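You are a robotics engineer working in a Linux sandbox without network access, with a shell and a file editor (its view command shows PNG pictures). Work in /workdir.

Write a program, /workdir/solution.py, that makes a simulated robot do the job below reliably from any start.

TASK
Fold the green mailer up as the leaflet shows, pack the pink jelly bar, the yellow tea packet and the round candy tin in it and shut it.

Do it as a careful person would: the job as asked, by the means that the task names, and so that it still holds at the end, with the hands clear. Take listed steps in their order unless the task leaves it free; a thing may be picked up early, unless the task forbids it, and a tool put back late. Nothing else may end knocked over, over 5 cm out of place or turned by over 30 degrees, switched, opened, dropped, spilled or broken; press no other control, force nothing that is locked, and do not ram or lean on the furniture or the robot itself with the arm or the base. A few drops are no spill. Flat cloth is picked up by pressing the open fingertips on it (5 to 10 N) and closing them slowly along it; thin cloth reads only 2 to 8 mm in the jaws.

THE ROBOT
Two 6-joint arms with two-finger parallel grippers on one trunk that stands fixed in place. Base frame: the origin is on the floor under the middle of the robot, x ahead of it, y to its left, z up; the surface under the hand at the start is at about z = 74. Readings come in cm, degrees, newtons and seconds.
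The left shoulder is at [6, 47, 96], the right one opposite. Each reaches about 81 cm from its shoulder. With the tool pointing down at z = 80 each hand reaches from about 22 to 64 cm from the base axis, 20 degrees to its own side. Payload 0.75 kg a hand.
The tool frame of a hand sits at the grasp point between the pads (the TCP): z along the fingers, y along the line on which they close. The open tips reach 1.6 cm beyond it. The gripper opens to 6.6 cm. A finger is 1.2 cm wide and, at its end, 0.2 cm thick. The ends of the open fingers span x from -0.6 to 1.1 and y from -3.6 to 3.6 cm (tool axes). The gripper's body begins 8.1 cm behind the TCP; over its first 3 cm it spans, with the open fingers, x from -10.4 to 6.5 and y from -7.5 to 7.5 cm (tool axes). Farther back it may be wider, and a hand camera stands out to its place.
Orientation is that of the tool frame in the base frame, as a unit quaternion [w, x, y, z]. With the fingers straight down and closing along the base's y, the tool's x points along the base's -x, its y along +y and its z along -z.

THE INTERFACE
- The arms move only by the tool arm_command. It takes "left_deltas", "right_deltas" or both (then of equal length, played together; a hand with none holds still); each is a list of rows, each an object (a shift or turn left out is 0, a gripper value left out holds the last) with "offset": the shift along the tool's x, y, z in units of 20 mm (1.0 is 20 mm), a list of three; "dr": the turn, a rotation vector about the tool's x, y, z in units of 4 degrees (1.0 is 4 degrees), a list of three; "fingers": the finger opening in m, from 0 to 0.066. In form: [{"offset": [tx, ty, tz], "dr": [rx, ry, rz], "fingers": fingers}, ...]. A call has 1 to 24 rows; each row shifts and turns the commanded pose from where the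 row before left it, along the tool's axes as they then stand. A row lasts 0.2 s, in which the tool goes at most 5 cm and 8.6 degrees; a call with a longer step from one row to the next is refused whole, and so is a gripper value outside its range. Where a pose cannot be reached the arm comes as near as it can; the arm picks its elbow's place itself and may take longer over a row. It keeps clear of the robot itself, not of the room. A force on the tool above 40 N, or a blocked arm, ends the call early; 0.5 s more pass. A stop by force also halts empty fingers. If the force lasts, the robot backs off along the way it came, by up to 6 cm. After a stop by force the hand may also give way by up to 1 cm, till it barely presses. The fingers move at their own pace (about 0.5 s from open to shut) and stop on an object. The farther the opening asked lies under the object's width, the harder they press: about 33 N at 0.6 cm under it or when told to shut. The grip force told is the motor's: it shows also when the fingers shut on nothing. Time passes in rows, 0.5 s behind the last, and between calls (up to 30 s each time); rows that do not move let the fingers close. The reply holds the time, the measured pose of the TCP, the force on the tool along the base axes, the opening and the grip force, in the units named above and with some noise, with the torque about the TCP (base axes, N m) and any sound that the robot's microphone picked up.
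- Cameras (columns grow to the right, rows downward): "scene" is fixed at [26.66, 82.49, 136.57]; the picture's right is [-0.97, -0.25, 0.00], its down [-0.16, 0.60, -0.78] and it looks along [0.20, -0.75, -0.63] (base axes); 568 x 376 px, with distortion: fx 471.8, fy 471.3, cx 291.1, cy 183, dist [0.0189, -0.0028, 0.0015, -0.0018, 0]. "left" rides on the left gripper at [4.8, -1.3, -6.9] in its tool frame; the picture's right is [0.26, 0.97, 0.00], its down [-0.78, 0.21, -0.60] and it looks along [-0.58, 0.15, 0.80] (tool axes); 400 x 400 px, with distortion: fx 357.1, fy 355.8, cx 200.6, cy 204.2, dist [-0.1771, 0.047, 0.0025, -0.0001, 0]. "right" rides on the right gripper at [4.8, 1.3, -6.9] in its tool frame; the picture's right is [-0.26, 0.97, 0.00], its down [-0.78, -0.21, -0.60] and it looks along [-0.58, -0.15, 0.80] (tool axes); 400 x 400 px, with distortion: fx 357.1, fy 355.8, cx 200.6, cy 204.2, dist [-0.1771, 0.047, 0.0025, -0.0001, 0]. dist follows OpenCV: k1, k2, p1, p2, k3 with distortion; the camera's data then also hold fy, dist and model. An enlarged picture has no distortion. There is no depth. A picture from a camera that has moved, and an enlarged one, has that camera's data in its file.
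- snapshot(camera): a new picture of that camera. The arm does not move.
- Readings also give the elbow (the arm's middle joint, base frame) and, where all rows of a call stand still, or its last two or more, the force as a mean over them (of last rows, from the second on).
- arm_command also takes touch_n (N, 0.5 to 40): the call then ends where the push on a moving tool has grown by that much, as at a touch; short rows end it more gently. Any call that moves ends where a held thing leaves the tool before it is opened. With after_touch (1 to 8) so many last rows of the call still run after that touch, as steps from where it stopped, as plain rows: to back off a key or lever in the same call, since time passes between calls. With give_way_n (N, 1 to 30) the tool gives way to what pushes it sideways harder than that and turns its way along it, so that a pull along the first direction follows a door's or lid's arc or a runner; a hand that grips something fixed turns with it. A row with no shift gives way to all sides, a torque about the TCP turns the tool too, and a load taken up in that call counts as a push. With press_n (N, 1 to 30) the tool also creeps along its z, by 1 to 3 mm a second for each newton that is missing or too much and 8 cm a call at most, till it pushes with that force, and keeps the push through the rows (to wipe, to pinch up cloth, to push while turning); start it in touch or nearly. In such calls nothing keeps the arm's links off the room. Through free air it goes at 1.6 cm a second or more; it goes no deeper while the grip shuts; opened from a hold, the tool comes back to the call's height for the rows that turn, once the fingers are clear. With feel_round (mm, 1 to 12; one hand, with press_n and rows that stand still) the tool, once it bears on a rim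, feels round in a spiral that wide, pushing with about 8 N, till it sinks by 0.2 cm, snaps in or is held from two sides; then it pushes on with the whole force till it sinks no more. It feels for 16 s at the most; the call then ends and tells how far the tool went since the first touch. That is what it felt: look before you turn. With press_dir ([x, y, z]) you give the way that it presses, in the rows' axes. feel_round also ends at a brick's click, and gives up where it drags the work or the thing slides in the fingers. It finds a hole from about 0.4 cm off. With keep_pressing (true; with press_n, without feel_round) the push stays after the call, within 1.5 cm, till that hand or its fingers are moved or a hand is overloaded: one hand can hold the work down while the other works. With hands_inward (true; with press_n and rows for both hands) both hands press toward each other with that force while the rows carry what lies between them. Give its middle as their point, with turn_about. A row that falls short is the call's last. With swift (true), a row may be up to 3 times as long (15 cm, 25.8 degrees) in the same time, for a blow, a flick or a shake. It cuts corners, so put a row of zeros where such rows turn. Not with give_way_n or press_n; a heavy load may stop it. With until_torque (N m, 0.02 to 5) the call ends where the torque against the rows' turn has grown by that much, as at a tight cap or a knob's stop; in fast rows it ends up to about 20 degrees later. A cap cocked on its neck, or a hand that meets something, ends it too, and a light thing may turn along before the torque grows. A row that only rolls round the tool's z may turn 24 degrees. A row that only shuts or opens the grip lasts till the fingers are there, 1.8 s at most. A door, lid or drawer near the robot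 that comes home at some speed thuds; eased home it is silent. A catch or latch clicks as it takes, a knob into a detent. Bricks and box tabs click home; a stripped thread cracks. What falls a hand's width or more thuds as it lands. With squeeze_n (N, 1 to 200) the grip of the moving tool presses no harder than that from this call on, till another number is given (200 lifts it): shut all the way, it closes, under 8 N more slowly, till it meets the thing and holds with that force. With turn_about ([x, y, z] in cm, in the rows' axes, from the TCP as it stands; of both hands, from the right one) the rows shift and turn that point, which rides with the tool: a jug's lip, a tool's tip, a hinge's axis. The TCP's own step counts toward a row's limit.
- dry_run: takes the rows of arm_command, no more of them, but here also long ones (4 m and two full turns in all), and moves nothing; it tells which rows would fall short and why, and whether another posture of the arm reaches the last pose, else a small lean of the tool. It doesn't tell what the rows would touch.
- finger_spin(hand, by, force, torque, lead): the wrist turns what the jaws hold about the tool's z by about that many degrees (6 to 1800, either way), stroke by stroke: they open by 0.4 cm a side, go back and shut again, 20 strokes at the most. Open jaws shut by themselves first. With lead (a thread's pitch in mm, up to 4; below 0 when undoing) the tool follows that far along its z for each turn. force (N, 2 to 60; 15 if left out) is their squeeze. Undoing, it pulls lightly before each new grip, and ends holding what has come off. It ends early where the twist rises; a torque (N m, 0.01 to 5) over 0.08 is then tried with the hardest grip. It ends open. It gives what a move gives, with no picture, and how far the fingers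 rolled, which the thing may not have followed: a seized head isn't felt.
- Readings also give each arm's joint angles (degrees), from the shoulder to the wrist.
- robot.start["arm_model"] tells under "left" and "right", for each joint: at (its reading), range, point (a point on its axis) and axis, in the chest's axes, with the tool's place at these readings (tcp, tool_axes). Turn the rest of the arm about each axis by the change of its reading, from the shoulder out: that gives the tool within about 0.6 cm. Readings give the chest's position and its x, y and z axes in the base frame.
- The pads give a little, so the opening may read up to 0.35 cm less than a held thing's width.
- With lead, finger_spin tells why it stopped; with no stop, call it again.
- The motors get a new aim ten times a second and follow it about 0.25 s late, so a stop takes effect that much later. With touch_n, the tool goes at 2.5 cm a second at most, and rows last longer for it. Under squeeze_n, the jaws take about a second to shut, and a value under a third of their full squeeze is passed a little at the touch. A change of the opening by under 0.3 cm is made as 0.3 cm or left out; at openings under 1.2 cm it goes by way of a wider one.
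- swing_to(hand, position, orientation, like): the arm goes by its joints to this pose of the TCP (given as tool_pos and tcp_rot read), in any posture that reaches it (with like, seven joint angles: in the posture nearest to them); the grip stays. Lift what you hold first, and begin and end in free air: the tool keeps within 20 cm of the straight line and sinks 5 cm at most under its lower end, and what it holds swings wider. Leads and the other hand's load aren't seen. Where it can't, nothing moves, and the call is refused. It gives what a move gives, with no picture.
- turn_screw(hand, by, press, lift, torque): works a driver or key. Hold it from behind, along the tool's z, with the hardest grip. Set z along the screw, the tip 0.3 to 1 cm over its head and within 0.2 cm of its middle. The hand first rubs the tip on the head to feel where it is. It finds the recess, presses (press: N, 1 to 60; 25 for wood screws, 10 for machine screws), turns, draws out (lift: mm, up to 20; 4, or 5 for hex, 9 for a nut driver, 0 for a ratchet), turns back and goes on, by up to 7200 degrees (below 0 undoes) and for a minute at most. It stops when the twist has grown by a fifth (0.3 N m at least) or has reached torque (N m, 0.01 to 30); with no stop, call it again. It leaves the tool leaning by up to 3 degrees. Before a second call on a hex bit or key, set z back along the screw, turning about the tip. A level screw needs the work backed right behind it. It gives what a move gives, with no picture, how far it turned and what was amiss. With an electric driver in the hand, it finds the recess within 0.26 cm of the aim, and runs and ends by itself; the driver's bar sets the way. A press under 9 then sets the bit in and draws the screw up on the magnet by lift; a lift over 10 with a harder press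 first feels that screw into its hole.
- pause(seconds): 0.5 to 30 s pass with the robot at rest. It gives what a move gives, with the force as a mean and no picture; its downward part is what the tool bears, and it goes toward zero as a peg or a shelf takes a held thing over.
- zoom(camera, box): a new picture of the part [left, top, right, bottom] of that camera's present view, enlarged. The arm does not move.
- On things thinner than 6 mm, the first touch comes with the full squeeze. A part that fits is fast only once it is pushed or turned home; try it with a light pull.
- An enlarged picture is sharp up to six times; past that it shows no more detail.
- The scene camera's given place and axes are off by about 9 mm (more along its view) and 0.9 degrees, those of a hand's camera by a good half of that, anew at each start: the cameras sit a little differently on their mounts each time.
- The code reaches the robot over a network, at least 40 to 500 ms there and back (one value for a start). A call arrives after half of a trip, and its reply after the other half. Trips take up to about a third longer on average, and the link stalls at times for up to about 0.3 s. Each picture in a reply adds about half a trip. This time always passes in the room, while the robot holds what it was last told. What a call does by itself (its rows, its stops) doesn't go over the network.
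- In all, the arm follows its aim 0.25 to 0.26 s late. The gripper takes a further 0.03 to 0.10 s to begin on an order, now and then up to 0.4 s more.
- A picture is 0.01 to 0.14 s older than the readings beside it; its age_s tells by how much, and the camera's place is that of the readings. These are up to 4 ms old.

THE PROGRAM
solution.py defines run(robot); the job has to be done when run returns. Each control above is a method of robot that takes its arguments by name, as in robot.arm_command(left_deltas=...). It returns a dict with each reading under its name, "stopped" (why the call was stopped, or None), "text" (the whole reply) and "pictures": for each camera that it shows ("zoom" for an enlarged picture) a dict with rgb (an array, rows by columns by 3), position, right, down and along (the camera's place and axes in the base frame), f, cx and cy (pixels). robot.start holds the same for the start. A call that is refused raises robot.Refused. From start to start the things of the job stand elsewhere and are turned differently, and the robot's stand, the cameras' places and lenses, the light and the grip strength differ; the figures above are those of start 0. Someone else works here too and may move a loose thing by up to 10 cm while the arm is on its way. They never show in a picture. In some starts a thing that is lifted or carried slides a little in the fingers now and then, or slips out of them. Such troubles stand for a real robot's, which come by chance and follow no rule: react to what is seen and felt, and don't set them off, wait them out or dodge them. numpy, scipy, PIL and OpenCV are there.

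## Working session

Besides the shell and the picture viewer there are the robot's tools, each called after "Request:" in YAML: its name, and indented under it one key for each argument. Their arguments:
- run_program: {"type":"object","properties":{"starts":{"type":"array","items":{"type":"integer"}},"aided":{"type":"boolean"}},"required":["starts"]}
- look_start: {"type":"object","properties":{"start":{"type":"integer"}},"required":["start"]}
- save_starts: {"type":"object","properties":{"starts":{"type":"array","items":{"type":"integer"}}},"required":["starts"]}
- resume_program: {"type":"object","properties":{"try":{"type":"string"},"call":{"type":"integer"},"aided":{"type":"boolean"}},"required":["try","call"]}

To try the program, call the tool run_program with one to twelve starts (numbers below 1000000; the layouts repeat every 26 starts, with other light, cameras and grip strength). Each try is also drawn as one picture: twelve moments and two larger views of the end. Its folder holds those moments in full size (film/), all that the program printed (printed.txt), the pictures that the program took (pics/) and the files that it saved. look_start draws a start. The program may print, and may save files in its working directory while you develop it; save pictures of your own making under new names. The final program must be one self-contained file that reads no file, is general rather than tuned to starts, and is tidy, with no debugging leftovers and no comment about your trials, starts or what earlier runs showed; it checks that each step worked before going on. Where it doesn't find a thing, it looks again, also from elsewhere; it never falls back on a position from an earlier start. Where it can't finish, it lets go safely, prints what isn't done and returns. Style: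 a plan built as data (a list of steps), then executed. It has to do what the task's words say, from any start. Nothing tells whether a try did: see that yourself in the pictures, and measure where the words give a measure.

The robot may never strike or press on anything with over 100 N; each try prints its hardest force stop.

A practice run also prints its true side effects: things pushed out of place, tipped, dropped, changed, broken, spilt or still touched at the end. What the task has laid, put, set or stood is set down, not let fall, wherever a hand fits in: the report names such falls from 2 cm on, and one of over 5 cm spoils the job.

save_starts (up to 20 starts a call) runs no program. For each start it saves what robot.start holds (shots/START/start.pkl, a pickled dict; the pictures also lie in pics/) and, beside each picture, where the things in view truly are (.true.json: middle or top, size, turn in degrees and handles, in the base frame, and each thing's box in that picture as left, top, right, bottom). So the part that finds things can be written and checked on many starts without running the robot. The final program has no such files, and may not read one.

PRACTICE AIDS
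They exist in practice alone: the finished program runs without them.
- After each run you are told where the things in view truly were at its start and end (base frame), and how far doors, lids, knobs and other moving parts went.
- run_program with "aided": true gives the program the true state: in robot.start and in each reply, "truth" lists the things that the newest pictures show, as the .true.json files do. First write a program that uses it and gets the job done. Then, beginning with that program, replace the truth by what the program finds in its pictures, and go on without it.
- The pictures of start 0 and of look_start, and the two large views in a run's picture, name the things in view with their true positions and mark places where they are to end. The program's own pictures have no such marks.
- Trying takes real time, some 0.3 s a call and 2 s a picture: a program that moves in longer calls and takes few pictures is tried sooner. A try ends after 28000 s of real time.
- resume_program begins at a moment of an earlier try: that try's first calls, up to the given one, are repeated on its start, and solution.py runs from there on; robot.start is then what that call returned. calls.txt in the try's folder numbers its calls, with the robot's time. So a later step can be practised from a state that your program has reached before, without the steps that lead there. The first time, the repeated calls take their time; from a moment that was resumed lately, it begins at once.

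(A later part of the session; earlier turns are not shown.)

```bash
cd /workdir && cat localsim.py loc.py t_l1.py && cat src/vision.py
```

```text
"""My own rough model of the cell, for designing motions."""
import mujoco, pickle, json, time, copy
import numpy as np, cv2
from scipy.spatial import ConvexHull
from scipy.spatial.transform import Rotation
_g = {}
exec(''.join(open(f'/workdir/src/{n}.py').read() for n in ['arm', 'model']), _g)
globals().update({k: v for k, v in _g.items() if not k.startswith('__')})
KP = np.array([150, 265, 227, 30, 37, 10.4]); KV = KP * np.array([.13, .1, .1, .15, .15, .12])
TRUTHNAME = {'front': 'front wall', 'back': 'back wall', 'lid': 'lid', 'flap': 'flap'}
for s in ('left', 'right'):
    TRUTHNAME.update({s + ' front ear': s + ' front ear', s + ' back ear': s + ' back ear', s + ' wing': s + ' lid wing', s + ' outer': s + ' outer wall', s + ' top': s + ' wall top', s + ' inner': s + ' inner wall'})
ITEMS = {'pink jelly bar': (8, 3.4, 1.8), 'yellow tea packet': (6.6, 4.4, 1.8), 'round candy tin': (5, 5, 1.8)}
PAR = dict(my=0.0077, mu=0.55, mut=0.4, muc=0.4, dens=0.05, latch=8, lock=False, lo=-60, hi=178, backyield=12)
def f3(v): return ' '.join(f'{x:.6g}' for x in np.ravel(v))
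def quat(R): x, y, z, w = Rotation.from_matrix(R).as_quat(); return [w, x, y, z]
def crease_len(n):
    _, c, a, o = PANELS[n]; o = np.array(o); on = o[np.abs((o - c) @ a) < 0.01]
    return np.ptp(on @ np.array([a[1], -a[0]]))
def restof(m): return np.interp(m, [0, 16, 40, 96, 138, 180], [0, 0, 17, 47, 74, 100])

class Refused(Exception): pass

class Sim:
    Refused = Refused
    def __init__(self, start, pose=None, folds=None, offsets=None, verbose=False, **par):
        self.par = P = dict(PAR, **par); self.verbose = verbose
        st = pickle.load(open(f'/workdir/shots/{start}/start.pkl', 'rb')); self.st = st
        T = {}
        for c in ('left', 'right', 'scene'):
            for t in json.load(open(f'/workdir/shots/{start}/pics/000_{c}.true.json'))['things']: T[t['name']] = t
        m = T['green mailer']; pose = pose or (*m['centre'][:2], m['yaw'] + 90)
        self.kin = {h: Kinematics(h, st) for h in HANDS}
        self.offsets = offsets or {h: np.zeros(6) for h in HANDS}
        meshes = []; self.hull = {}
        def mesh(name, pts, extra):
            meshes.append(f'<mesh name="{name}" vertex="{f3(np.array(pts) / 100)}"/>'); self.hull[name] = np.array(pts, float)
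            return f'<geom name="{name}" type="mesh" mesh="{name}" {extra}/>'
        def panel(n):
            par_, c, a, o = PANELS[n]; o = np.array(o, float)
            if n == 'front': o = np.array([(-5.15, 8), (-10.75, 8), (-10.75, -8), (-5.15, -8)])
            if 'ear' in n: o[:, 0] = np.sign(o[:, 0]) * np.maximum(np.abs(o[:, 0]), 5.6); o[2, 0] = o[1, 0]
            if 'inner' in n: o[:, 1] = np.sign(o[:, 1]) * np.minimum(np.abs(o[:, 1]), 20.3)
            area = ConvexHull(o).volume
            g = mesh(n, [[x, y, z] for x, y in o for z in (0, CARD)], f'mass="{area * P["dens"] / 1000}" friction="{P["muc"]}" contype="1" conaffinity="15"')
            j = '<freejoint name="floor"/>' if not par_ else f'<joint name="{n}" pos="{f3([c[0] / 100, c[1] / 100, .0015])}" axis="{a[1]} {-a[0]} 0" range="{np.radians(P["lo"])} {np.radians(P["hi"])}" armature="{2e-5}" damping="{4e-4 * crease_len(n) / 5}"/>'
            at_ = f'pos="{f3([pose[0] / 100, pose[1] / 100, .7401])}" quat="{f3(quat(rz(np.radians(pose[2]))))}"' if not par_ else ''
            return f'<body name="{n}" {at_}>{j}{g}' + ''.join(panel(k) for k in NAMES if PANELS[k][0] == n) + '</body>'
        def arm(h):
            K = self.kin[h]; H = hand_hulls(h, 0); L = h[0].upper()
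            ct = 'contype="2" conaffinity="13"' if h == 'left' else 'contype="4" conaffinity="11"'
            ex = f'mass="0.08" friction="{P["mu"]}" priority="1" condim="4" {ct}'
            def J(k, ax): return f'<joint name="{h}{k}" axis="{ax}" armature="{[.2, .395, .383, .05, .05, .02][k]}" damping="{KV[k]}" solreffriction="0.005 1" solimpfriction="0.99 0.999 0.001"/>'
            I = '<inertial pos="0 0 0" mass="0.5" diaginertia=".003 .003 .003"/>'
            up = ry(K.kink) @ UP * K.upper / 100
            names = ['rail', 'body', 'cam', 'd405']
            parts = ''.join(mesh(f'{L}.{n}', H[2 + i], ex) for i, n in enumerate(names))
            fing = ''.join(f'<body name="{L}.f{i}" gravcomp="1"><joint name="{h}f{i}" type="slide" axis="0 {s} 0" range="0 0.034" armature="0.3" damping="50"/>{mesh(f"{L}.f{i}", H[i], ex)}</body>' for i, s in ((0, 1), (1, -1)))
            fore = mesh(f'{L}.fore', cuboid((0, K.fore + 3), (-3, 3), (-2.5, 2.5)), ex)
            return (f'<body name="{h}0" gravcomp="1" pos="{f3(K.shoulder / 100)}">{I}{J(0, "0 0 1")}<body gravcomp="1">{I}{J(1, "0 1 0")}'
                    f'<body gravcomp="1" pos="{f3(up)}" quat="{f3(quat(ry(-np.pi / 2)))}">{I}{J(2, "0 1 0")}<body name="{L}.fore" gravcomp="1">{I}{J(3, "1 0 0")}{fore}'
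                    f'<body gravcomp="1" pos="{K.fore / 100} 0 0">{I}{J(4, "0 1 0")}<body gravcomp="1">{I}{J(5, "1 0 0")}'
                    f'<body name="{L}.tool" gravcomp="1" pos="{K.wrist / 100} 0 0" quat="{f3(quat(ry(np.pi / 2)))}">{parts}{fing}</body></body></body></body></body></body></body>')
        things = ''
        b = T.get('preserves board') or T.get('pink jelly bar'); self.board = b
        def thing(name, c, yaw, pts, mass):
            return f'<body name="{name}" pos="{f3(np.array(c) / 100)}" quat="{f3(quat(rz(np.radians(yaw))))}"><freejoint/>' + mesh(name, pts, f'mass="{mass}" friction="0.5" contype="8" conaffinity="15"') + '</body>'
        things += thing('preserves board', [*b['centre'][:2], 74.45], b['yaw'], cuboid((-6, 6), (-12.5, 12.5), (-.45, .45)), .15)
        for k, (n, s) in enumerate(ITEMS.items()):
            t = T.get(n) or {'centre': [*(np.array(b['centre'][:2]) + rz(np.radians(b['yaw']))[:2, 1] * 8 * [0, 1, -1][k]), 75.8], 'yaw': b['yaw']}
            pts = cuboid((-s[0] / 2, s[0] / 2), (-s[1] / 2, s[1] / 2), (-.9, .9)) if k < 2 else [[2.5 * np.cos(a), 2.5 * np.sin(a), z] for a in np.arange(24) * np.pi / 12 for z in (-.9, .9)]
            things += thing(n, t['centre'], t['yaw'], pts, .03)
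        world = arm('left') + arm('right') + panel('floor') + things
        world += mesh('platform', cuboid((0, 17.3), (-60, 60), (74.6, 83.3)), 'contype="8" conaffinity="6"')
        world += mesh('leaflet', [[x, y, z] for y in (-15, 45) for x, z in ((max(59.3, pose[0] + 26.3), 74), (max(59.3, pose[0] + 26.3) + 20, 104), (105, 74))], 'contype="8" conaffinity="7"')
        eq = ''.join(f'<joint joint1="{h}f0" joint2="{h}f1" solref="0.004 1"/>' for h in HANDS)
        eq += ''.join(f'<connect name="{s} tab" body1="{s} inner" body2="floor" anchor="0 {sg * .2025} .0015" active="false" solref="0.01 1"/>' for s, sg in (('left', 1), ('right', -1)))
        eq += ''.join(f'<weld name="{h} {w}" body1="{h[0].upper()}.tool" body2="{w}" active="false" solref="0.004 1" solimp="0.98 0.995 0.001"/>' for h in HANDS for w in ('front', 'back', 'flap'))
        act = ''.join(f'<position name="{h}{k}" joint="{h}{k}" kp="{KP[k]}"/>' for h in HANDS for k in range(6)) + ''.join(f'<position name="{h}g" joint="{h}f0" kp="22000" forcerange="-66 66"/>' for h in HANDS)
        xml = f'''<mujoco><compiler angle="radian"/><option timestep="0.002" integrator="implicitfast" cone="elliptic" impratio="20"><flag multiccd="enable"/></option>
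        <default><geom solref="0.004 1" solimp="0.98 0.995 0.001"/></default><asset>{"".join(meshes)}</asset>
        <worldbody><geom name="table" type="plane" size="2 2 .1" pos="0 0 .74" friction="{P["mut"]}" contype="8" conaffinity="15"/>{world}</worldbody><equality>{eq}</equality><actuator>{act}</actuator></mujoco>'''
        self.m = M = mujoco.MjModel.from_xml_string(xml); self.d = D = mujoco.MjData(M)
        self.jq = {h: np.array([M.joint(f'{h}{k}').qposadr[0] for k in range(6)]) for h in HANDS}
        self.jv = {h: np.array([M.joint(f'{h}{k}').dofadr[0] for k in range(6)]) for h in HANDS}
        self.hq = np.array([M.joint(n).qposadr[0] for n in NAMES[1:]]); self.hj = np.array([M.joint(n).id for n in NAMES[1:]])
        self.my = np.array([crease_len(n) for n in NAMES[1:]]) * P['my']
        self.rest = np.zeros(len(self.hq)); self.top = np.zeros(len(self.hq))
        for n, v in (folds or {}).items():
            k = NAMES.index(n) - 1; now, top = v if np.ndim(v) else (restof(v), v)
            D.qpos[self.hq[k]] = np.radians(now); self.top[k] = top; self.rest[k] = restof(top)
        self.aim, self.goal, self.w, self.wgoal, self.squeeze, self.hist = {}, {}, {}, {}, {}, []
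        for h in HANDS:
            q = self.kin[h].joints(st[h + '_joint angles']); D.qpos[self.jq[h]] = q + self.offsets[h]
            self.aim[h] = self.kin[h].pose(q); self.goal[h] = q; self.w[h] = self.wgoal[h] = 6.6; self.squeeze[h] = 200
            for i in (0, 1): D.qpos[M.joint(f'{h}f{i}').qposadr[0]] = .033
        self.welded = {h: False for h in HANDS}; self.filt = {h: np.zeros(3) for h in HANDS}; self.touch = {}; self.frames = []; self.clicks = []; self.film = None
        mujoco.mj_forward(M, D); self.latch(); self.clicks = []; self.advance(0.3)
        self.start = dict(self.reply(), arm_model=st['arm_model'], pictures=st['pictures']); self.start['chest position'] = st['chest position']

    def creases(self):
        a = np.degrees(self.d.qpos[self.hq]); self.top = np.maximum(self.top, a)
        span = np.maximum(self.top - restof(self.top), 16)
        self.rest = np.clip(self.rest, a - span, a + np.where(self.top > 16, self.par['backyield'], 16))
        if self.d.eq_active[2:4].any():
            for n in ('front', 'back'): k = NAMES.index(n) - 1; self.rest[k] = 89; span[k] = 4
        self.m.qpos_spring[self.hq] = np.radians(self.rest); self.m.jnt_stiffness[self.hj] = self.my / np.radians(span)

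    def latch(self):
        M, D = self.m, self.d
        for h in HANDS:
            self.welded[h] = False
            for w, sg, lo, hi in (('front', -1, 5, 11), ('back', 1, 5, 11), ('flap', 1, 21, 26)):
                e = M.equality(f'{h} {w}').id; L = h[0].upper(); rel = inverse(self.body(L + '.tool')) @ self.body(w)
                tip = apply(inverse(rel), TIP - [0, 0, .5])
                on = self.wgoal[h] < .1 and self.width(h) < .45 and abs(tip[2] - .15) < .3 and lo < sg * tip[0] < hi and abs(tip[1]) < 8 and abs(rel[1, 2]) > .9
                if on and not D.eq_active[e]:
                    M.eq_data[e, :3] = apply(inverse(rel), TIP) / 100; M.eq_data[e, 3:6] = TIP / 100; M.eq_data[e, 6:10] = quat(rel[:3, :3])
                D.eq_active[e] = on
                if on: M.actuator_forcerange[12 + HANDS.index(h), 0] = -4; self.welded[h] = True
        for s, sg in (('left', 1), ('right', -1)):
            e = M.equality(s + ' tab').id
            if not D.eq_active[e]:
                p = apply(inverse(self.body('floor')) @ self.body(s + ' inner'), [0, sg * 20.25, .15])
                if abs(sg * p[1] - 7.67) < .15 and p[2] < .68:
                    M.eq_data[e, 3:6] = np.array([0, sg * 7.67, .49]) / 100; D.eq_active[e] = 1; self.clicks.append(s)

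    def advance(self, seconds, path=None):
        M, D = self.m, self.d; f6 = np.zeros(6)
        n = int(round(seconds / 0.02)); q0 = dict(self.goal)
        for k in range(n):
            for h in (path or {}): self.goal[h] = q0[h] + (path[h] - q0[h]) * (k + 1) / n
            self.hist = self.hist[-6:] + [(dict(self.goal), dict(self.wgoal))]
            goal, wgoal = self.hist[0]
            for i, h in enumerate(HANDS):
                K = self.kin[h]; reach = np.hypot(*(K.links(goal[h])[1] - K.shoulder)[:2])
                up = np.radians([0.2, -0.15, 0.12, 0.2, 0.2, 0.2]); dn = np.radians([-0.18, -0.1 - 0.044 * reach, -0.7, -0.18, -0.33, -0.22])
                D.ctrl[6 * i:6 * i + 6] = goal[h] + self.offsets[h] - (up + dn) / 2
                M.dof_frictionloss[self.jv[h]] = KP * (up - dn) / 2 * self.par.get('fric', 1)
                rate = 0.26 if self.squeeze[h] >= 100 or wgoal[h] > self.w[h] else (0.13 if self.squeeze[h] >= 8 else 0.035)
                self.w[h] += np.clip(wgoal[h] - self.w[h], -rate, rate)
                self.w[h] = max(self.w[h], self.width(h) - 0.7)
                D.ctrl[12 + i] = self.w[h] / 200 - (0.003 if wgoal[h] <= 0 and self.w[h] <= 0 else 0); M.actuator_forcerange[12 + i, 0] = -2 * (2 if self.welded[h] else min(self.squeeze[h], 33))
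            for _ in range(2):
                self.creases(); mujoco.mj_step(M, D, 5)
            self.latch()
            if k % 2 == 0:
                for h in HANDS: self.filt[h] = .7 * self.filt[h] + .3 * self.rawforce(h)
            if k % 3 == 0:
                acc = {}
                for c in range(D.ncon):
                    a, b = sorted((M.geom(D.contact[c].geom1).name, M.geom(D.contact[c].geom2).name))
                    if a[1] == '.' or (a != 'table' and b != 'table'):
                        mujoco.mj_contactForce(M, D, c, f6); acc[a, b] = acc.get((a, b), 0) + f6[0]
                for p, f in acc.items(): self.touch[p] = max(self.touch.get(p, 0), f)
            if self.film and D.time >= self.film[0]:
                self.film[0] = D.time + self.film[1]; self.snap()

    def snap(self, tag=''): self.frames.append((f'{self.d.time:.1f} {tag}', self.d.xpos.copy(), self.d.xmat.copy()))
    def body(self, n): b = self.d.body(n); return frame(b.xmat.reshape(3, 3).copy(), b.xpos * 100)
    def width(self, h): return sum(self.d.qpos[self.m.joint(f'{h}f{i}').qposadr[0]] for i in (0, 1)) * 100
    def folds(self): return dict(zip(NAMES[1:], np.degrees(self.d.qpos[self.hq])))
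    def rawforce(self, h):
        M, D = self.m, self.d; f6 = np.zeros(6); F = np.zeros(3); L = h[0].upper() + '.'
        for c in range(D.ncon):
            k = D.contact[c]; sg = M.geom(k.geom2).name.startswith(L) * 1 - M.geom(k.geom1).name.startswith(L) * 1
            if sg: mujoco.mj_contactForce(M, D, c, f6); F += sg * k.frame.reshape(3, 3).T @ f6[:3]
        return F

    def force(self, h): return self.filt[h]

    def truth(self):
        F = self.body('floor'); yaw = np.degrees(np.arctan2(F[1, 0], F[0, 0])); f = self.folds()
        out = [{'name': 'green mailer', 'centre': np.round(apply(F, [0, 0, .15]), 2).tolist(), 'yaw': round(yaw - 90, 1), 'tilt': int(np.degrees(np.arccos(min(F[2, 2], 1))))}]
        for n in NAMES[1:]:
            out.append({'name': 'green mailer ' + TRUTHNAME[n], 'now': f[n], 'pivot': apply(self.body(n), [*PANELS[n][1], .15]).tolist()})
        for n in list(ITEMS) + ['preserves board']:
            T = self.body(n); out.append({'name': n, 'centre': T[:3, 3].round(2).tolist(), 'yaw': np.degrees(np.arctan2(T[1, 0], T[0, 0])), 'size': ITEMS.get(n, (12, 25, .9))})
        return out

    def reply(self, stopped=None, text=''):
        r = {'time': round(self.d.time, 1), 'stopped': stopped, 'pictures': {}, 'truth': self.truth()}
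        for i, h in enumerate(HANDS):
            K = self.kin[h]; q = self.d.qpos[self.jq[h]] - self.offsets[h]; T = K.pose(q)
            r.update({h + '_tool_pos': T[:3, 3].tolist(), h + '_tcp_rot': quat(T[:3, :3]), h + '_joint angles': np.insert(np.degrees(q) * K.sense, 2, 0).tolist(),
                      h + '_gripper_width': round(max(self.width(h), 0), 2), h + '_force': self.force(h).tolist(), h + '_gripper_force': max(-self.d.actuator_force[12 + i] / 2, 0)})
        r['text'] = text + ' '.join('sound: a click' for _ in self.clicks); self.clicks = []
        r['touch'] = ' '.join(f'{a}|{b}:{f:.0f}' if f >= 1 else f'{a}|{b}' for (a, b), f in sorted(self.touch.items()) if f > (0.05 if a[1] == '.' else 0.6) and 'preserves board' not in (a, b) or (f > .05 and a[1] == '.') or (f > .05 and (a in NAMES or b in NAMES) and 'preserves board' in (a, b))).replace('left ', 'l').replace('right ', 'r'); self.touch = {}
        return r

    def blocked(self, h, T, w):
        q = self.kin[h].solve(T)
        if q is None: print(h, 'beyond reach'); return True
        if np.abs(q[[3, 5]]).max() > np.radians(175) or q[4] > np.radians(125) or q[1] > np.radians(70): print(h, 'joint limit', np.degrees(q)); return True
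        for n, hull in enumerate(hand_hulls(h, w)):
            p = apply(T, hull); p = (p[:, None] + (p[None] - p[:, None]) * np.linspace(0, 1, 9)[:, None, None, None]).reshape(-1, 3)
            if ((p[:, 0] < 17.8) & (p[:, 2] < 83.8)).any(): print(h, 'keep-out', n, p[p[:, 2] < 83.8][:, 0].min()); return True
        return False

    def arm_command(self, left_deltas=None, right_deltas=None, squeeze_n=None, **kw):
        rows = {h: r for h, r in (('left', left_deltas), ('right', right_deltas)) if r}
        assert all(1 <= len(r) <= 24 for r in rows.values()) and len({len(r) for r in rows.values()}) == 1
        self.advance(0.16)
        for h in rows:
            if squeeze_n: self.squeeze[h] = squeeze_n
        text = ''
        for k in range(len(next(iter(rows.values())))):
            path = {}; still = True
            for h in rows:
                r = rows[h][k]; o = np.array(r.get('offset', [0, 0, 0])) * 2.; dr = np.array(r.get('dr', [0, 0, 0])) * 4.
                if np.linalg.norm(o) > 5.01 or np.linalg.norm(dr) > (24.01 if np.abs(dr[:2]).max() < 1e-6 and not o.any() else 8.61) or not 0 <= r.get('fingers', 0) <= .066: raise Refused('step')
                T = self.aim[h] @ frame(rot(np.radians(dr)), o); w = r.get('fingers', self.wgoal[h] / 100) * 100
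                if self.blocked(h, T, w): text = f'{h} hand out of reach: row {k + 1}'; break
                still &= not (o.any() or dr.any()) and w != self.wgoal[h]
                self.aim[h] = T; self.wgoal[h] = w; path[h] = self.kin[h].solve(T)
            if text: break
            self.advance(0.8 if still else 0.2, path)
            if max(np.linalg.norm(self.force(h)) for h in rows) > 48 and k > 0:
                for h in rows: self.goal[h] = self.d.qpos[self.jq[h]] - self.offsets[h]; self.aim[h] = self.kin[h].pose(self.goal[h])
                self.advance(0.5); return self.reply('force above 40 N')
        self.advance(0.66)
        return self.reply(None, text)

    def swing_to(self, hand, position, orientation, like=None):
        w, x, y, z = orientation; T = frame(Rotation.from_quat([x, y, z, w]).as_matrix(), position)
        if self.blocked(hand, T, self.wgoal[hand]): raise Refused('swing')
        q = self.kin[hand].solve(T); self.aim[hand] = T
        self.advance(max(1.0, np.abs(q - self.goal[hand]).max() * 1.2), {hand: q}); self.advance(0.8)
        return self.reply()

    def pause(self, seconds): self.advance(seconds); return self.reply()
    def zoom(self, camera, box): self.snap('zoom'); return self.reply()
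    def snapshot(self, camera): return self.reply()

    def draw(self, frames=None, views=((200, 35),), centre=None, span=34, size=(330, 260), cols=None, path='/workdir/v/a.png'):
        if frames is None: frames = self.frames or [('', self.d.xpos, self.d.xmat)]
        if not hasattr(self, 'faces'):
            self.faces = {}
            for n, p in self.hull.items():
                H = ConvexHull(p); eq = np.round(H.equations, 4); self.faces[n] = [(e[:3], p[np.unique(H.simplices[(eq == e).all(1)])]) for e in np.unique(eq, axis=0)]
        ims = []
        for az, el in views:
            for tag, xp, xm in frames:
                fb = self.m.body('floor').id; F = xm[fb].reshape(3, 3); c = xp[fb] * 100 + F @ (np.array(centre if centre is not None else (0, 0, 6.)))
                a, e = np.radians(az) + np.arctan2(F[1, 0], F[0, 0]), np.radians(el); toward = np.array([np.cos(a) * np.cos(e), np.sin(a) * np.cos(e), np.sin(e)])
                right = np.array([-np.sin(a), np.cos(a), 0]); down = np.cross(right, toward); s = size[0] / span
                im = np.full((size[1], size[0], 3), 225, np.uint8); Z = np.full(size[::-1], -1e9); U, V = np.meshgrid(np.arange(size[0]), np.arange(size[1]))
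                for n, faces in self.faces.items():
                    if n in ('leaflet',) or (n == 'platform' and np.cos(a) < -.3) or n.endswith('.fore'): continue
                    b = self.m.geom(n).bodyid[0]; R = xm[b].reshape(3, 3); o = xp[b] * 100
                    for nrm, p in faces:
                        N = R @ nrm
                        if N @ toward < 1e-3: continue
                        w = p @ R.T + o - c; uv = np.c_[w @ right, w @ down] * s + np.array(size) / 2
                        if (uv.max(0) < 0).any() or (uv.min(0) > size).any(): continue
                        hullpx = cv2.convexHull(np.round(np.clip(uv, -3000, 3000) * 4).astype(np.int32))
                        mask = np.zeros(size[::-1], np.uint8); cv2.fillConvexPoly(mask, hullpx, 1, shift=2); cv2.polylines(mask, [hullpx], True, 2, shift=2); k = mask > 0
                        z = np.clip((N @ w[0] - (N @ right) * (U[k] - size[0] / 2) / s - (N @ down) * (V[k] - size[1] / 2) / s) / (N @ toward), (w @ toward).min(), (w @ toward).max())
                        col = {'L': (90, 110, 200), 'R': (200, 100, 90)}[n[0]] if n[1] == '.' else ((70, 170, 90) if nrm[2] > .5 else (170, 200, 120)) if n in NAMES else {'pink': (240, 130, 190), 'yell': (240, 220, 60), 'roun': (250, 250, 250), 'pres': (200, 160, 110)}.get(n[:4], (120, 120, 120))
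                        sh = (0.6 + 0.4 * abs(N @ unit(toward + UP + .5 * right))) * np.where(mask[k] == 2, .55, 1)
                        win = z > Z[k]; idx = (V[k][win], U[k][win]); Z[idx] = z[win]; im[idx] = np.array(col) * sh[win, None]
                cv2.putText(im, tag, (3, 14), 0, .45, (0, 0, 0), 1); im[:, -1] = 0; im[-1] = 0; ims.append(im)
        cols = cols or min(len(frames), 5)
        W = np.zeros((size[1] * ((len(ims) + cols - 1) // cols), size[0] * cols, 3), np.uint8)
        for k, i in enumerate(ims): W[size[1] * (k // cols):size[1] * (k // cols + 1), size[0] * (k % cols):size[0] * (k % cols + 1)] = i
        cv2.imwrite(path, W[..., ::-1])

def LOCKED(*sides):
    f = {'front': (89, 160), 'back': (89, 140)}
    for s in sides: f.update({s + ' front ear': (90, 150), s + ' back ear': (90, 150), s + ' outer': (90, 90), s + ' top': (90, 90), s + ' inner': (90, 110)})
    return f

def load(name, base=('arm', 'model', 'motion', 'cell', 'vision', 'dev')):
    g = {}
    exec(compile(''.join(open(f'/workdir/src/{n}.py').read() for n in list(base) + name.split()), 'prog', 'exec'), g)
    g['say'] = lambda *a: print(*a); g['LOCAL'] = True
    return g
from localsim import *
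import sys, traceback
def go(S, prog, base=None, **draw):
    t=time.time(); g=load(prog) if base is None else load(prog, base)
    try: g['run'](S)
    except Exception: print(traceback.format_exc()[-500:]); S.snap('crash')
    print('real',round(time.time()-t),'sim',round(S.d.time))
    return g
from loc import *
S=Sim(6,pose=(42.4,8.7,-12),folds={**LOCKED('left'),'right front ear':(-20,0),'left wing':(10,0)})
for n,v in (('right front ear',-20),('left wing',10)): S.rest[NAMES.index(n)-1]=v
go(S,'ops x_20')
S.draw(S.frames[3:28:2][:12],views=((215,30),),cols=4,size=(300,240))


class View:
    """A picture without lens distortion, with the camera's stated pose and a map of the green card."""

    def __init__(self, picture):
        rgb = np.ascontiguousarray(picture["rgb"])
        self.K = np.array([[picture["f"], 0, picture["cx"]], [0, picture.get("fy", picture["f"]), picture["cy"]], [0, 0, 1]])
        if "dist" in picture:
            rgb = cv2.undistort(rgb, self.K, np.array(picture["dist"], float))
        self.rgb = rgb
        self.height, self.width = rgb.shape[:2]
        u, _, vt = np.linalg.svd(np.array([picture["right"], picture["down"], picture["along"]], float).T)
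        self.stated = frame(u @ vt, picture["position"])
        self.pose = self.stated.copy()
        self.hidden = rgb.max(axis=2) == 0
        r, g, b = cv2.GaussianBlur(rgb.astype(np.float32), (0, 0), 0.7).transpose(2, 0, 1)
        excess = np.minimum(g - r, g - (r + b) / 2)
        self.green = (excess > 0.12 * g + 2.5) & (g - b > 0.04 * g)
        core = cv2.erode(self.green.astype(np.uint8), np.ones((3, 3))).astype(np.float32)
        level = cv2.GaussianBlur(excess * core, (0, 0), 3) / (cv2.GaussianBlur(core, (0, 0), 3) + 1e-4)
        self.soft = np.where(level > 4, np.clip(excess / np.maximum(level, 4), 0, 1), 0).astype(np.float32)
        self.dark = cv2.morphologyEx(((g < 80) & ~self.green).astype(np.uint8), cv2.MORPH_OPEN, np.ones((13, 13))) > 0

    def project(self, points, pose=None):
        local = apply(inverse(self.pose if pose is None else pose), points)
        return local[..., :2] / np.maximum(local[..., 2:], 0.5) * np.diag(self.K)[:2] + self.K[:2, 2]

    def rays(self, pixels):
        flat = (np.asarray(pixels, float) - self.K[:2, 2]) / np.diag(self.K)[:2]
        return np.concatenate([flat, np.ones_like(flat[..., :1])], axis=-1) @ self.pose[:3, :3].T

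    def on_level(self, pixels, z):
        rays = self.rays(pixels)
        return self.pose[:3, 3] + rays * ((z - self.pose[2, 3]) / np.minimum(rays[..., 2:], -1e-3))

    def sample(self, image, pixels, outside=0):
        pixels = np.asarray(pixels, np.float32).reshape(len(pixels), -1, 2)
        return cv2.remap(image.astype(np.float32), pixels[..., 0], pixels[..., 1], cv2.INTER_LINEAR, borderValue=outside)

    def hide(self, hulls, margin):
        """Mark what these convex bodies cover."""
        mask = np.zeros((self.height, self.width), np.uint8)
        for hull in hulls:
            outline = cv2.convexHull(np.clip(self.project(hull), -5000, 5000).astype(np.int32))
            cv2.fillConvexPoly(mask, outline, 1)
        self.hidden = self.hidden | (cv2.distanceTransform(1 - mask, cv2.DIST_L2, 3) <= margin)


def match_edges(view, frames, reach):
    """Pairs the mailer's visible edge points with green borders in the picture, up to reach pixels away.
    Gives their sample numbers, flat places, normals in the picture, found pixels, and the numbers looked for."""
    eye = view.pose[:3, 3]
    T = np.array([frames[name] for name in NAMES])[EDGE_PANEL]
    above = np.einsum("ni,ni->n", T[:, :3, 2], eye - T[:, :3, 3]) > CARD / 2
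    flat = np.c_[EDGE_POINT, np.where(above, CARD, 0.0), np.ones(len(T))]
    points = np.einsum("nij,nj->ni", T, flat)[:, :3]
    outward = np.einsum("nij,nj->ni", T[:, :3, :2], EDGE_OUT)
    pixels = view.project(points)
    along = view.project(points + 0.1 * np.cross(T[:, :3, 2], outward)) - pixels
    normal = along[:, ::-1] * [1, -1] / (np.linalg.norm(along, axis=1, keepdims=True) + 1e-9)
    normal *= np.sign(np.sum(normal * (view.project(points + 0.1 * outward) - pixels), axis=1))[:, None]
    keep = np.flatnonzero((pixels > 4).all(axis=1) & (pixels < [view.width - 5, view.height - 5]).all(axis=1))
    if len(keep):
        probes = pixels[keep, None] + normal[keep, None] * np.array([-2.5, -0.7, 0.9, 2.2])[:, None]
        depth, green = (v.reshape(-1, 4) for v in cast(frames, eye, view.rays(probes).reshape(-1, 3)))
        own = (points[keep] - eye) @ view.pose[:3, 2]
        clear = view.sample(view.hidden, probes).max(axis=1) == 0
        keep = keep[clear & green[:, :2].all(axis=1) & ~green[:, 2:].any(axis=1) & (np.abs(depth[:, 1] - own) < 0.5)]
    if not len(keep):
        return keep, flat[keep], normal[keep], pixels[keep], keep
    steps = np.arange(-reach - 3, reach + 3.01, 0.5)
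    trail = pixels[keep, None] + normal[keep, None] * steps[:, None]
    profile = view.sample(view.soft, trail)
    blocked = view.sample(view.hidden | view.dark, trail, 1) > 0
    fall = (profile[:, :-8] + profile[:, 1:-7] - profile[:, 7:-1] - profile[:, 8:]) / 2
    fall[blocked[:, :-8] | blocked[:, 8:]] = 0
    best = np.argmax(fall * np.exp(-0.5 * (steps[4:-4] / reach) ** 2), axis=1)
    rows = np.arange(len(keep))
    window = profile[rows[:, None], best[:, None] + np.arange(9)]
    drop = np.maximum(window[:, :-1] - window[:, 1:], 0) ** 2
    offset = steps[best] + (drop @ (np.arange(8) * 0.5 + 0.25)) / (drop.sum(axis=1) + 1e-9)
    good = fall[rows, best] > 0.45
    hit = keep[good]
    return hit, flat[hit], normal[hit], pixels[hit] + normal[hit] * offset[good, None], keep


def edge_errors(view, pose, frames, match):
    numbers, flat, normal, found = match[:4]
    T = np.array([frames[name] for name in NAMES])[EDGE_PANEL[numbers]]
    return np.sum((view.project(np.einsum("nij,nj->ni", T, flat)[:, :3], pose) - found) * normal, axis=1)


def refine(values, spread, errors, matcher, reaches):
    """Robust least squares round a prior (values, spread), matching anew for each reach.
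    Gives the new values and their covariance."""
    prior, values = np.array(values, float), np.array(values, float)
    information = np.diag(1 / np.array(spread, float) ** 2) if np.ndim(spread) == 1 else np.linalg.inv(spread)
    nudge = 1e-3 * np.sqrt(np.diag(np.linalg.inv(information)))
    for reach in reaches:
        matches = matcher(values, reach)
        error = errors(values, matches)
        slope = np.array([(errors(values + np.eye(len(values))[k] * nudge[k], matches) - error) / nudge[k]
                          for k in range(len(values))]).T
        step = np.zeros(len(values))
        for scale in np.geomspace(max(reach / 2, 1.0), max(reach / 6, 0.8), 5):
            weight = 1 / (1 + ((error + slope @ step) / scale) ** 2) ** 2 / (2 * scale) ** 2
            normal = slope.T @ (slope * weight[:, None]) + information
            step = -np.linalg.solve(normal, slope.T @ (weight * error) + information @ (values - prior))
        values = values + step
    return values, np.linalg.inv(normal)


def nudged(pose, change):
    """The pose shifted and turned (base axes) about its own origin."""
    return frame(rot(change[3:]) @ pose[:3, :3], pose[:3, 3] + change[:3])
```

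```bash
cd /workdir && cat src/x_10.py src/x_15.py src/x_16.py src/x_17.py src/x_18.py src/x_19.py; cat devlib.py; cat t_room2.py
```

```text
def front_key(angle, out=0.0, push=0, down=0, y=-6.3, drift=0.3):
    radial = np.array([-cos(angle), 0, sin(angle)])
    k = set_on(key((-5.15 + drift * min(angle / 30, 1), y, 0), 90, (-3, -28), OPEN, 1), 0)
    return moved(k, (5.9 + out) * radial, -radial * push - UP * down)


def crease_front():
    def at(radius, angle, back, opening):
        return key(on_wall(-1, radius, angle, -5), 90, (back, -36), opening, 1)

    return [to('right', at(7, 12, -3, OPEN)),
            along('right', [at(5.4, 14, -3, OPEN), at(4.6, 32, -8, OPEN), at(4.2, 55, -10, OPEN), at(4.2, 90, -8, 5)], step=1.2),
            *[along('right', [at(4.4, a, -6, 3.5) for a in angles_], step=1.2) for angles_ in ((104, 119, 134, 149), (157, 164), (168, 173))],
            along('right', [at(4.7, 130, -6, 3.5), at(5.2, 95, -6, 3.5), at(8, 80, -6, 3.5)], step=2)]


def run(robot):
    c = Lab(robot, 6)
    c.leaflet_x = 59
    at = front_key
    H = key((3, -4.5, 0), 0, (12, 32))
    M = holding('left', H, 17, [along('right', [at(a, 0.8) for a in (0, 30, 65)])] + crease_front())
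    for _ in range(4):
        if np.abs((c.place() - (33.0, 20, 17)) / (0.7, 1.5, 4)).max() < 1: break
        c.slide((33.0, 20, 17)); c.look()
    say(c.place(), {k: round(float(v[0]), 1) for k, v in c.room(M, c.place()[None], True).items() if v[0] < 3})
    c.travel('right', moved(at(0, 0.8), 1.3 * UP))
    c.play(M[:2]); c.look()
    for F, D, top in ((5, 3, 15), (7, 3, 15), (7, 1, 15), (7, 5, 15), (7, 3, 65)):
        if LOCAL and top < 20: continue
        c.look()
        say('trial', F, D)
        c.play([to('right', moved(at(0, 0.8), 1.3 * UP)),
                along('right', [at(0, 0.8, 0, D), at(0, 0, 2, D), at(0, 0, F, D), at(0, 0, F, D)], step=0.5),
                along('right', [at(a, 0, F) for a in range(0, 16, 5)])])
        if top > 15:
            c.play([along('right', [at(a, 0, F) for a in range(20, 36, 5)]), along('right', [at(a, 0, F) for a in range(40, top + 1, 5)])])
        c.play([along('right', [at(top, 1.2), at(max(top - 25, 15), 2)])])
        if c.folds['front'] > 18: break
    else: return
    c.play(M[-1:])
    c.look()
    c.play(holding('left', key((3.7, 3, 0), 0, (15, 32)), 15, crease_front()))
    c.zoom()
def run(robot):
    c = Lab(robot, 6, ('039_start6', 39)); c.look()
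    def at(radius, angle, force=0):
        return key(on_wall(-1, radius, angle, 4.5, 0.15), 0, (-5, 32), 0, 0, force * np.array([sin(angle), 0, cos(angle)]))
    c.follow('left', [moved(c.keys['left']), moved(c.keys['left'], 5 * UP), moved(at(5.1, 140), 1.5 * UP), at(5.1, 140)], step=1.5)
    for a, f in ((148, 8), (155, 11), (162, 14), (168, 17), (174, 19), (178, 21)):
        c.follow('left', [at(5.1, a, f)] * 2, step=1.0)
    c.follow('left', [at(5.1, 150), moved(at(5.1, 140), (-3, 1, 5))], step=2)
    def at(radius, angle):
        return key(on_wall(-1, radius, angle, -5), 90, (-6, -36), 3.5, 1)
    c.follow('right', [at(5.0, 130), at(5.4, 105), at(8, 90)], step=2)
    c.zoom()
def run(robot):
    c = Lab(robot, 6, ('040_start6', 48)); c.look()
    G = front_grip('right')
    c.park('right'); H = front_grip('left', 3, 20, 92)
    c.play(pinch('left', H)); c.drag('left', (32.2, 17, 15)); c.play(let_go('left', H)); c.park('left'); c.look()
    c.play(pinch('right', G)); c.look()
    c.play(under_lid(G) + let_go('right', G) + holding('right', HOLD_BACK, 15, raise_back())); c.look()
    if c.folds['back'] < 30: return
    c.play(pinch('right', G)); c.drag('right', (35, 18, -10)); c.play(let_go('right', G)); c.look()
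    c.play(holding('right', HOLD_STRIP, 16, crease_back(c.folds['back']))); c.look()
    if c.folds['back'] < 60: return
    G = front_grip('right', 5.5, 46, 83)
    c.park('left')
    c.play(pinch('right', G)); c.drag('right', (40, 18, 5)); c.look()
    c.play(fold_back_ear('left') + fold_front_ear('left') + let_go('right', G)); c.park('right'); c.look()
    if min(c.folds['left back ear'], c.folds['left front ear']) < 60: return
    H = front_grip('left', 0, 0, 90)
    c.play(pinch('left', H)); c.drag('left', (42, 13, 0)); c.play(rock('left', H, 1)); c.drag('left', (41, 9, -10))
    c.play(let_go('left', H)); c.park('left'); c.look(); c.zoom()
    if c.folds['left outer'] < 15: return
    B = back_grip('right', c.folds['back'] + 3)
    c.play([to('right', drawn_back(B, 8, 4.5)), along('right', [moved(B, opening=4.5), moved(B, opening=2), B, B, B], rest=True)])
    B = back_grip('right', 85)
    c.play([along('right', [B])]); c.look()
    c.play(roll_strip('left')); c.park('left')
    c.play([along('right', [moved(B, opening=4.5), drawn_back(B, 8, 4.5)])]); c.park('right')
    if not LOCAL: c.zoom(); r = c.robot.pause(seconds=1); c.log('left')
def run(robot):
    c = Lab(robot, 6, ('042_start6', 82)); c.look()
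    G = front_grip('right', 5.5, 46, 83)
    c.park('left')
    c.play(pinch('right', G)); c.drag('right', (40, 18, 5)); c.look()
    c.play(fold_back_ear('left') + fold_front_ear('left') + let_go('right', G)); c.park('right'); c.look()
    H = front_grip('left', 0, 0, 90)
    c.play(pinch('left', H)); c.drag('left', (42, 13, 0)); c.play(rock('left', H, 1)); c.drag('left', (41, 9, -10))
    c.play(let_go('left', H)); c.park('left'); c.look(); c.zoom()
    B = back_grip('right', c.folds['back'] + 3)
    c.play([to('right', drawn_back(B, 8, 4.5)), along('right', [moved(B, opening=4.5), moved(B, opening=2), B, B, B], rest=True)])
    B = back_grip('right', 85)
    c.play([along('right', [B])]); c.look()
    c.play(roll_strip('left')); c.park('left')
    c.play([along('right', [moved(B, opening=4.5), drawn_back(B, 8, 4.5)])]); c.park('right')
    if not LOCAL: c.zoom(); r = c.robot.pause(seconds=1); c.log('left')
def run(robot):
    c = Lab(robot, 6, ('044_start6', 118)); c.look()
    hand = 'left'
    Y = 7.88
    def at(z, opening, lean=0, f=0):
        return key((-0.6, Y, z), -172, (-4, lean), opening, 0, (0, 0, -f))
    k = c.keys[hand]; c.keys[hand] = key(k[POINT] + (0, k[OPENING] / 2, 0), k[ROLL], k[LEAN], k[OPENING], 0)
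    def go(*keys, **kw):
        c.play([along(hand, keys, step=0.5, **kw)])
        return 'click' in c.arms.text
    done = (go(at(2.9, 1.2, 0, 6), at(2.2, 0.8, 0, 8)) or go(at(1.6, 0.8, 0, 8)) or go(at(1.0, 0.8, 0, 10))
            or go(at(1.4, 1.2), at(4.8, 1.2, 0)) or go(at(4.8, 0.3, 7), at(4.8, 0.3, 7), at(4.8, 0.3, 7))
            or go(at(4.8, 0.3, 0, 3), at(4.8, 0.3, 0, 3)) or go(at(4.8, 0.3, -7, 3), at(4.8, 0.3, -7, 3)) or go(at(4.8, 0.3, -14, 3), at(4.8, 0.3, -14, 3))
            or go(at(4.8, 0.3, -20, 3), at(4.8, 0.3, -20, 3)))
    go(moved(c.keys[hand], opening=1.3)); go(moved(c.keys[hand], opening=1.7)); go(moved(c.keys[hand], opening=3))
    go(at(8, 3.5))
    c.park('left')
    B = back_grip('right', 85)
    c.play([along('right', [moved(B, opening=4.5), drawn_back(B, 8, 4.5)])]); c.park('right')
    if not LOCAL: c.zoom(size=25); r = c.robot.pause(seconds=1); c.log('left')
def run(robot):
    c = Lab(robot, 6); c.look()
    out = []
    for hand, y, h in (('left', 7.6, 3), ('left', 20.2, 3), ('left', 14.4, 3), ('left', 3.0, 3)):
        k = key((0.5, y - 1.3, h), 0, (0, 0), OPEN)
        c.travel(hand, k)
        p = c.robot.snapshot(camera=hand)['pictures'][hand]
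        v = View(p); u = v.project(apply(c.box, (0, y if y > 4 else 7.6, 0.3)))
        u = np.clip(u, 90, 310)
        z = c.robot.zoom(camera=hand, box=[int(u[0] - 90), int(u[1] - 90), int(u[0] + 90), int(u[1] + 90)])['pictures']['zoom']
        out.append((p, z, c.box, c.arms[hand].true, c.arms[hand].pose))
    pickle.dump(out, open('pics.pkl', 'wb'))
import sys,pickle,json,glob
import numpy as np
np.set_printoptions(precision=2,suppress=True,linewidth=170)
src=''.join(open(f'/workdir/src/{n}.py').read() for n in ['arm','model','motion','cell','vision','dev'])
exec(src)
from PIL import Image, ImageDraw
def fine_box(truth):
    B=truth_box(truth); P=[];Q=[]
    ref={'back wall':(5.15,0),'front wall':(-5.15,0),'lid':(10.95,0)}
    for n,s in(('left',1),('right',-1)):
        ref.update({n+' outer wall':(0,s*8.33),n+' wall top':(0,s*14.13),n+' inner wall':(0,s*14.79),n+' back ear':(8.13,s*8),n+' front ear':(-8.13,s*8)})
    for t in truth:
        if t['name'][13:] in ref: P.append(ref[t['name'][13:]]);Q.append(t['pivot'][:2])
    P=np.array(P);Q=np.array(Q);p=P-P.mean(0);q=Q-Q.mean(0)
    a=np.arctan2((p[:,0]*q[:,1]-p[:,1]*q[:,0]).sum(),(p*q).sum())
    return frame(rz(a),[*(Q.mean(0)-rz(a)[:2,:2]@P.mean(0)),74])
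def overlay(view,frames,match=None,s=1):
    im=cv2.resize(view.rgb,None,fx=s,fy=s,interpolation=cv2.INTER_CUBIC).copy()
    if match is None: match=match_edges(view,frames,3)
    T=np.array([frames[n] for n in NAMES])[EDGE_PANEL]
    above = np.einsum("ni,ni->n", T[:, :3, 2], view.pose[:3,3] - T[:, :3, 3]) > CARD / 2
    px=view.project(np.einsum('nij,nj->ni',T,np.c_[EDGE_POINT,np.where(above,CARD,0),np.ones(len(T))])[:,:3])
    for k in match[4]:
        cv2.circle(im,tuple(np.round((px[k]+.5)*s-.5).astype(int)),1,(255,0,0) if k in match[0] else (0,0,255),-1)
    return im
def sheet(ims,cols,path='/workdir/v/a.png'):
    h=max(i.shape[0] for i in ims);w=max(i.shape[1] for i in ims)
    W=np.zeros((h*((len(ims)+cols-1)//cols),w*cols,3),np.uint8)
    for k,i in enumerate(ims): W[h*(k//cols):h*(k//cols)+i.shape[0],w*(k%cols):w*(k%cols)+i.shape[1]]=i
    Image.fromarray(W).save(path)
def loadpic(p):
    c=json.load(open(p[:-4]+'.json')); c['rgb']=np.array(Image.open(p).convert('RGB')); return c
from loc import *
from t_b import things
S=Sim(6,pose=(38,19,5)); g=load('ops'); globals().update(g)
c=Lab(S,6)
for h in HANDS: c.arms[h].offset[:]=0
LAY={}
for lay in range(26):
    t=things(lay); m=t['green mailer']; b=t.get('preserves board') or t['pink jelly bar']
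    B=standing((*m['centre'][:2],m['yaw']+90)); x=apply(B,np.vstack(list(CARD_POINTS.values())))[:,0]
    LAY[lay]=(frame(rz(np.radians(b['yaw'])),(*b['centre'][:2],74)),x.min(),max(59,x.max()))
def survey(name,moves,folds,heads=range(-60,61,10),lays=(6,17,3,12,13,23,24,25),xs=np.arange(25,50,1.5),ys=range(0,32,2)):
    c.folds=folds
    places=np.array(list(product(xs,ys,heads)),float)
    c.board,c.table_x,c.leaflet_x=frame(p=(0,-200,74)),0,70
    places=places[c.room(moves,places)>-2.5]
    out=[]
    for lay in lays:
        c.board,c.table_x,c.leaflet_x=LAY[lay]
        if not len(places): break
        r=c.room(moves,places); k=np.argmax(r); d=c.room(moves,places[k][None],True)
        out.append(f"{lay}: {r[k]:.1f} {places[k].astype(int).tolist()} {[n for n,v in d.items() if v[0]<r[k]+.7] if r[k]<1.5 else ''}".replace("'",'').replace(' ',''))
    print(name,' | '.join(out))
if __name__=='__main__':
    for lay,(B,tx,lx) in LAY.items():
        P=apply(B,cuboid((-6,6),(-12.5,12.5),[0])); P=P[np.argsort(-P[:,1])[:2],:2]
        print(lay,P.round().astype(int).tolist(),round(tx),end='; ')
    print()
    L={'front':89,'back':89,'left front ear':90,'left back ear':90,'left outer':90,'left top':90,'left inner':90}
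    survey('R ears',pinch('left',front_grip('left',5.5,46,88))+fold_back_ear('right',88)+fold_front_ear('right',88),L)
    L.update({'right front ear':80,'right back ear':80})
    H=front_grip('left',0,0,90)
    survey('L rock right',pinch('left',H)+rock('left',H,-1),L)
    L['right outer']=17
    survey('R strip sweep',roll_strip('right')[:2],L)
    survey('R strip roll',roll_strip('right'),L)
```

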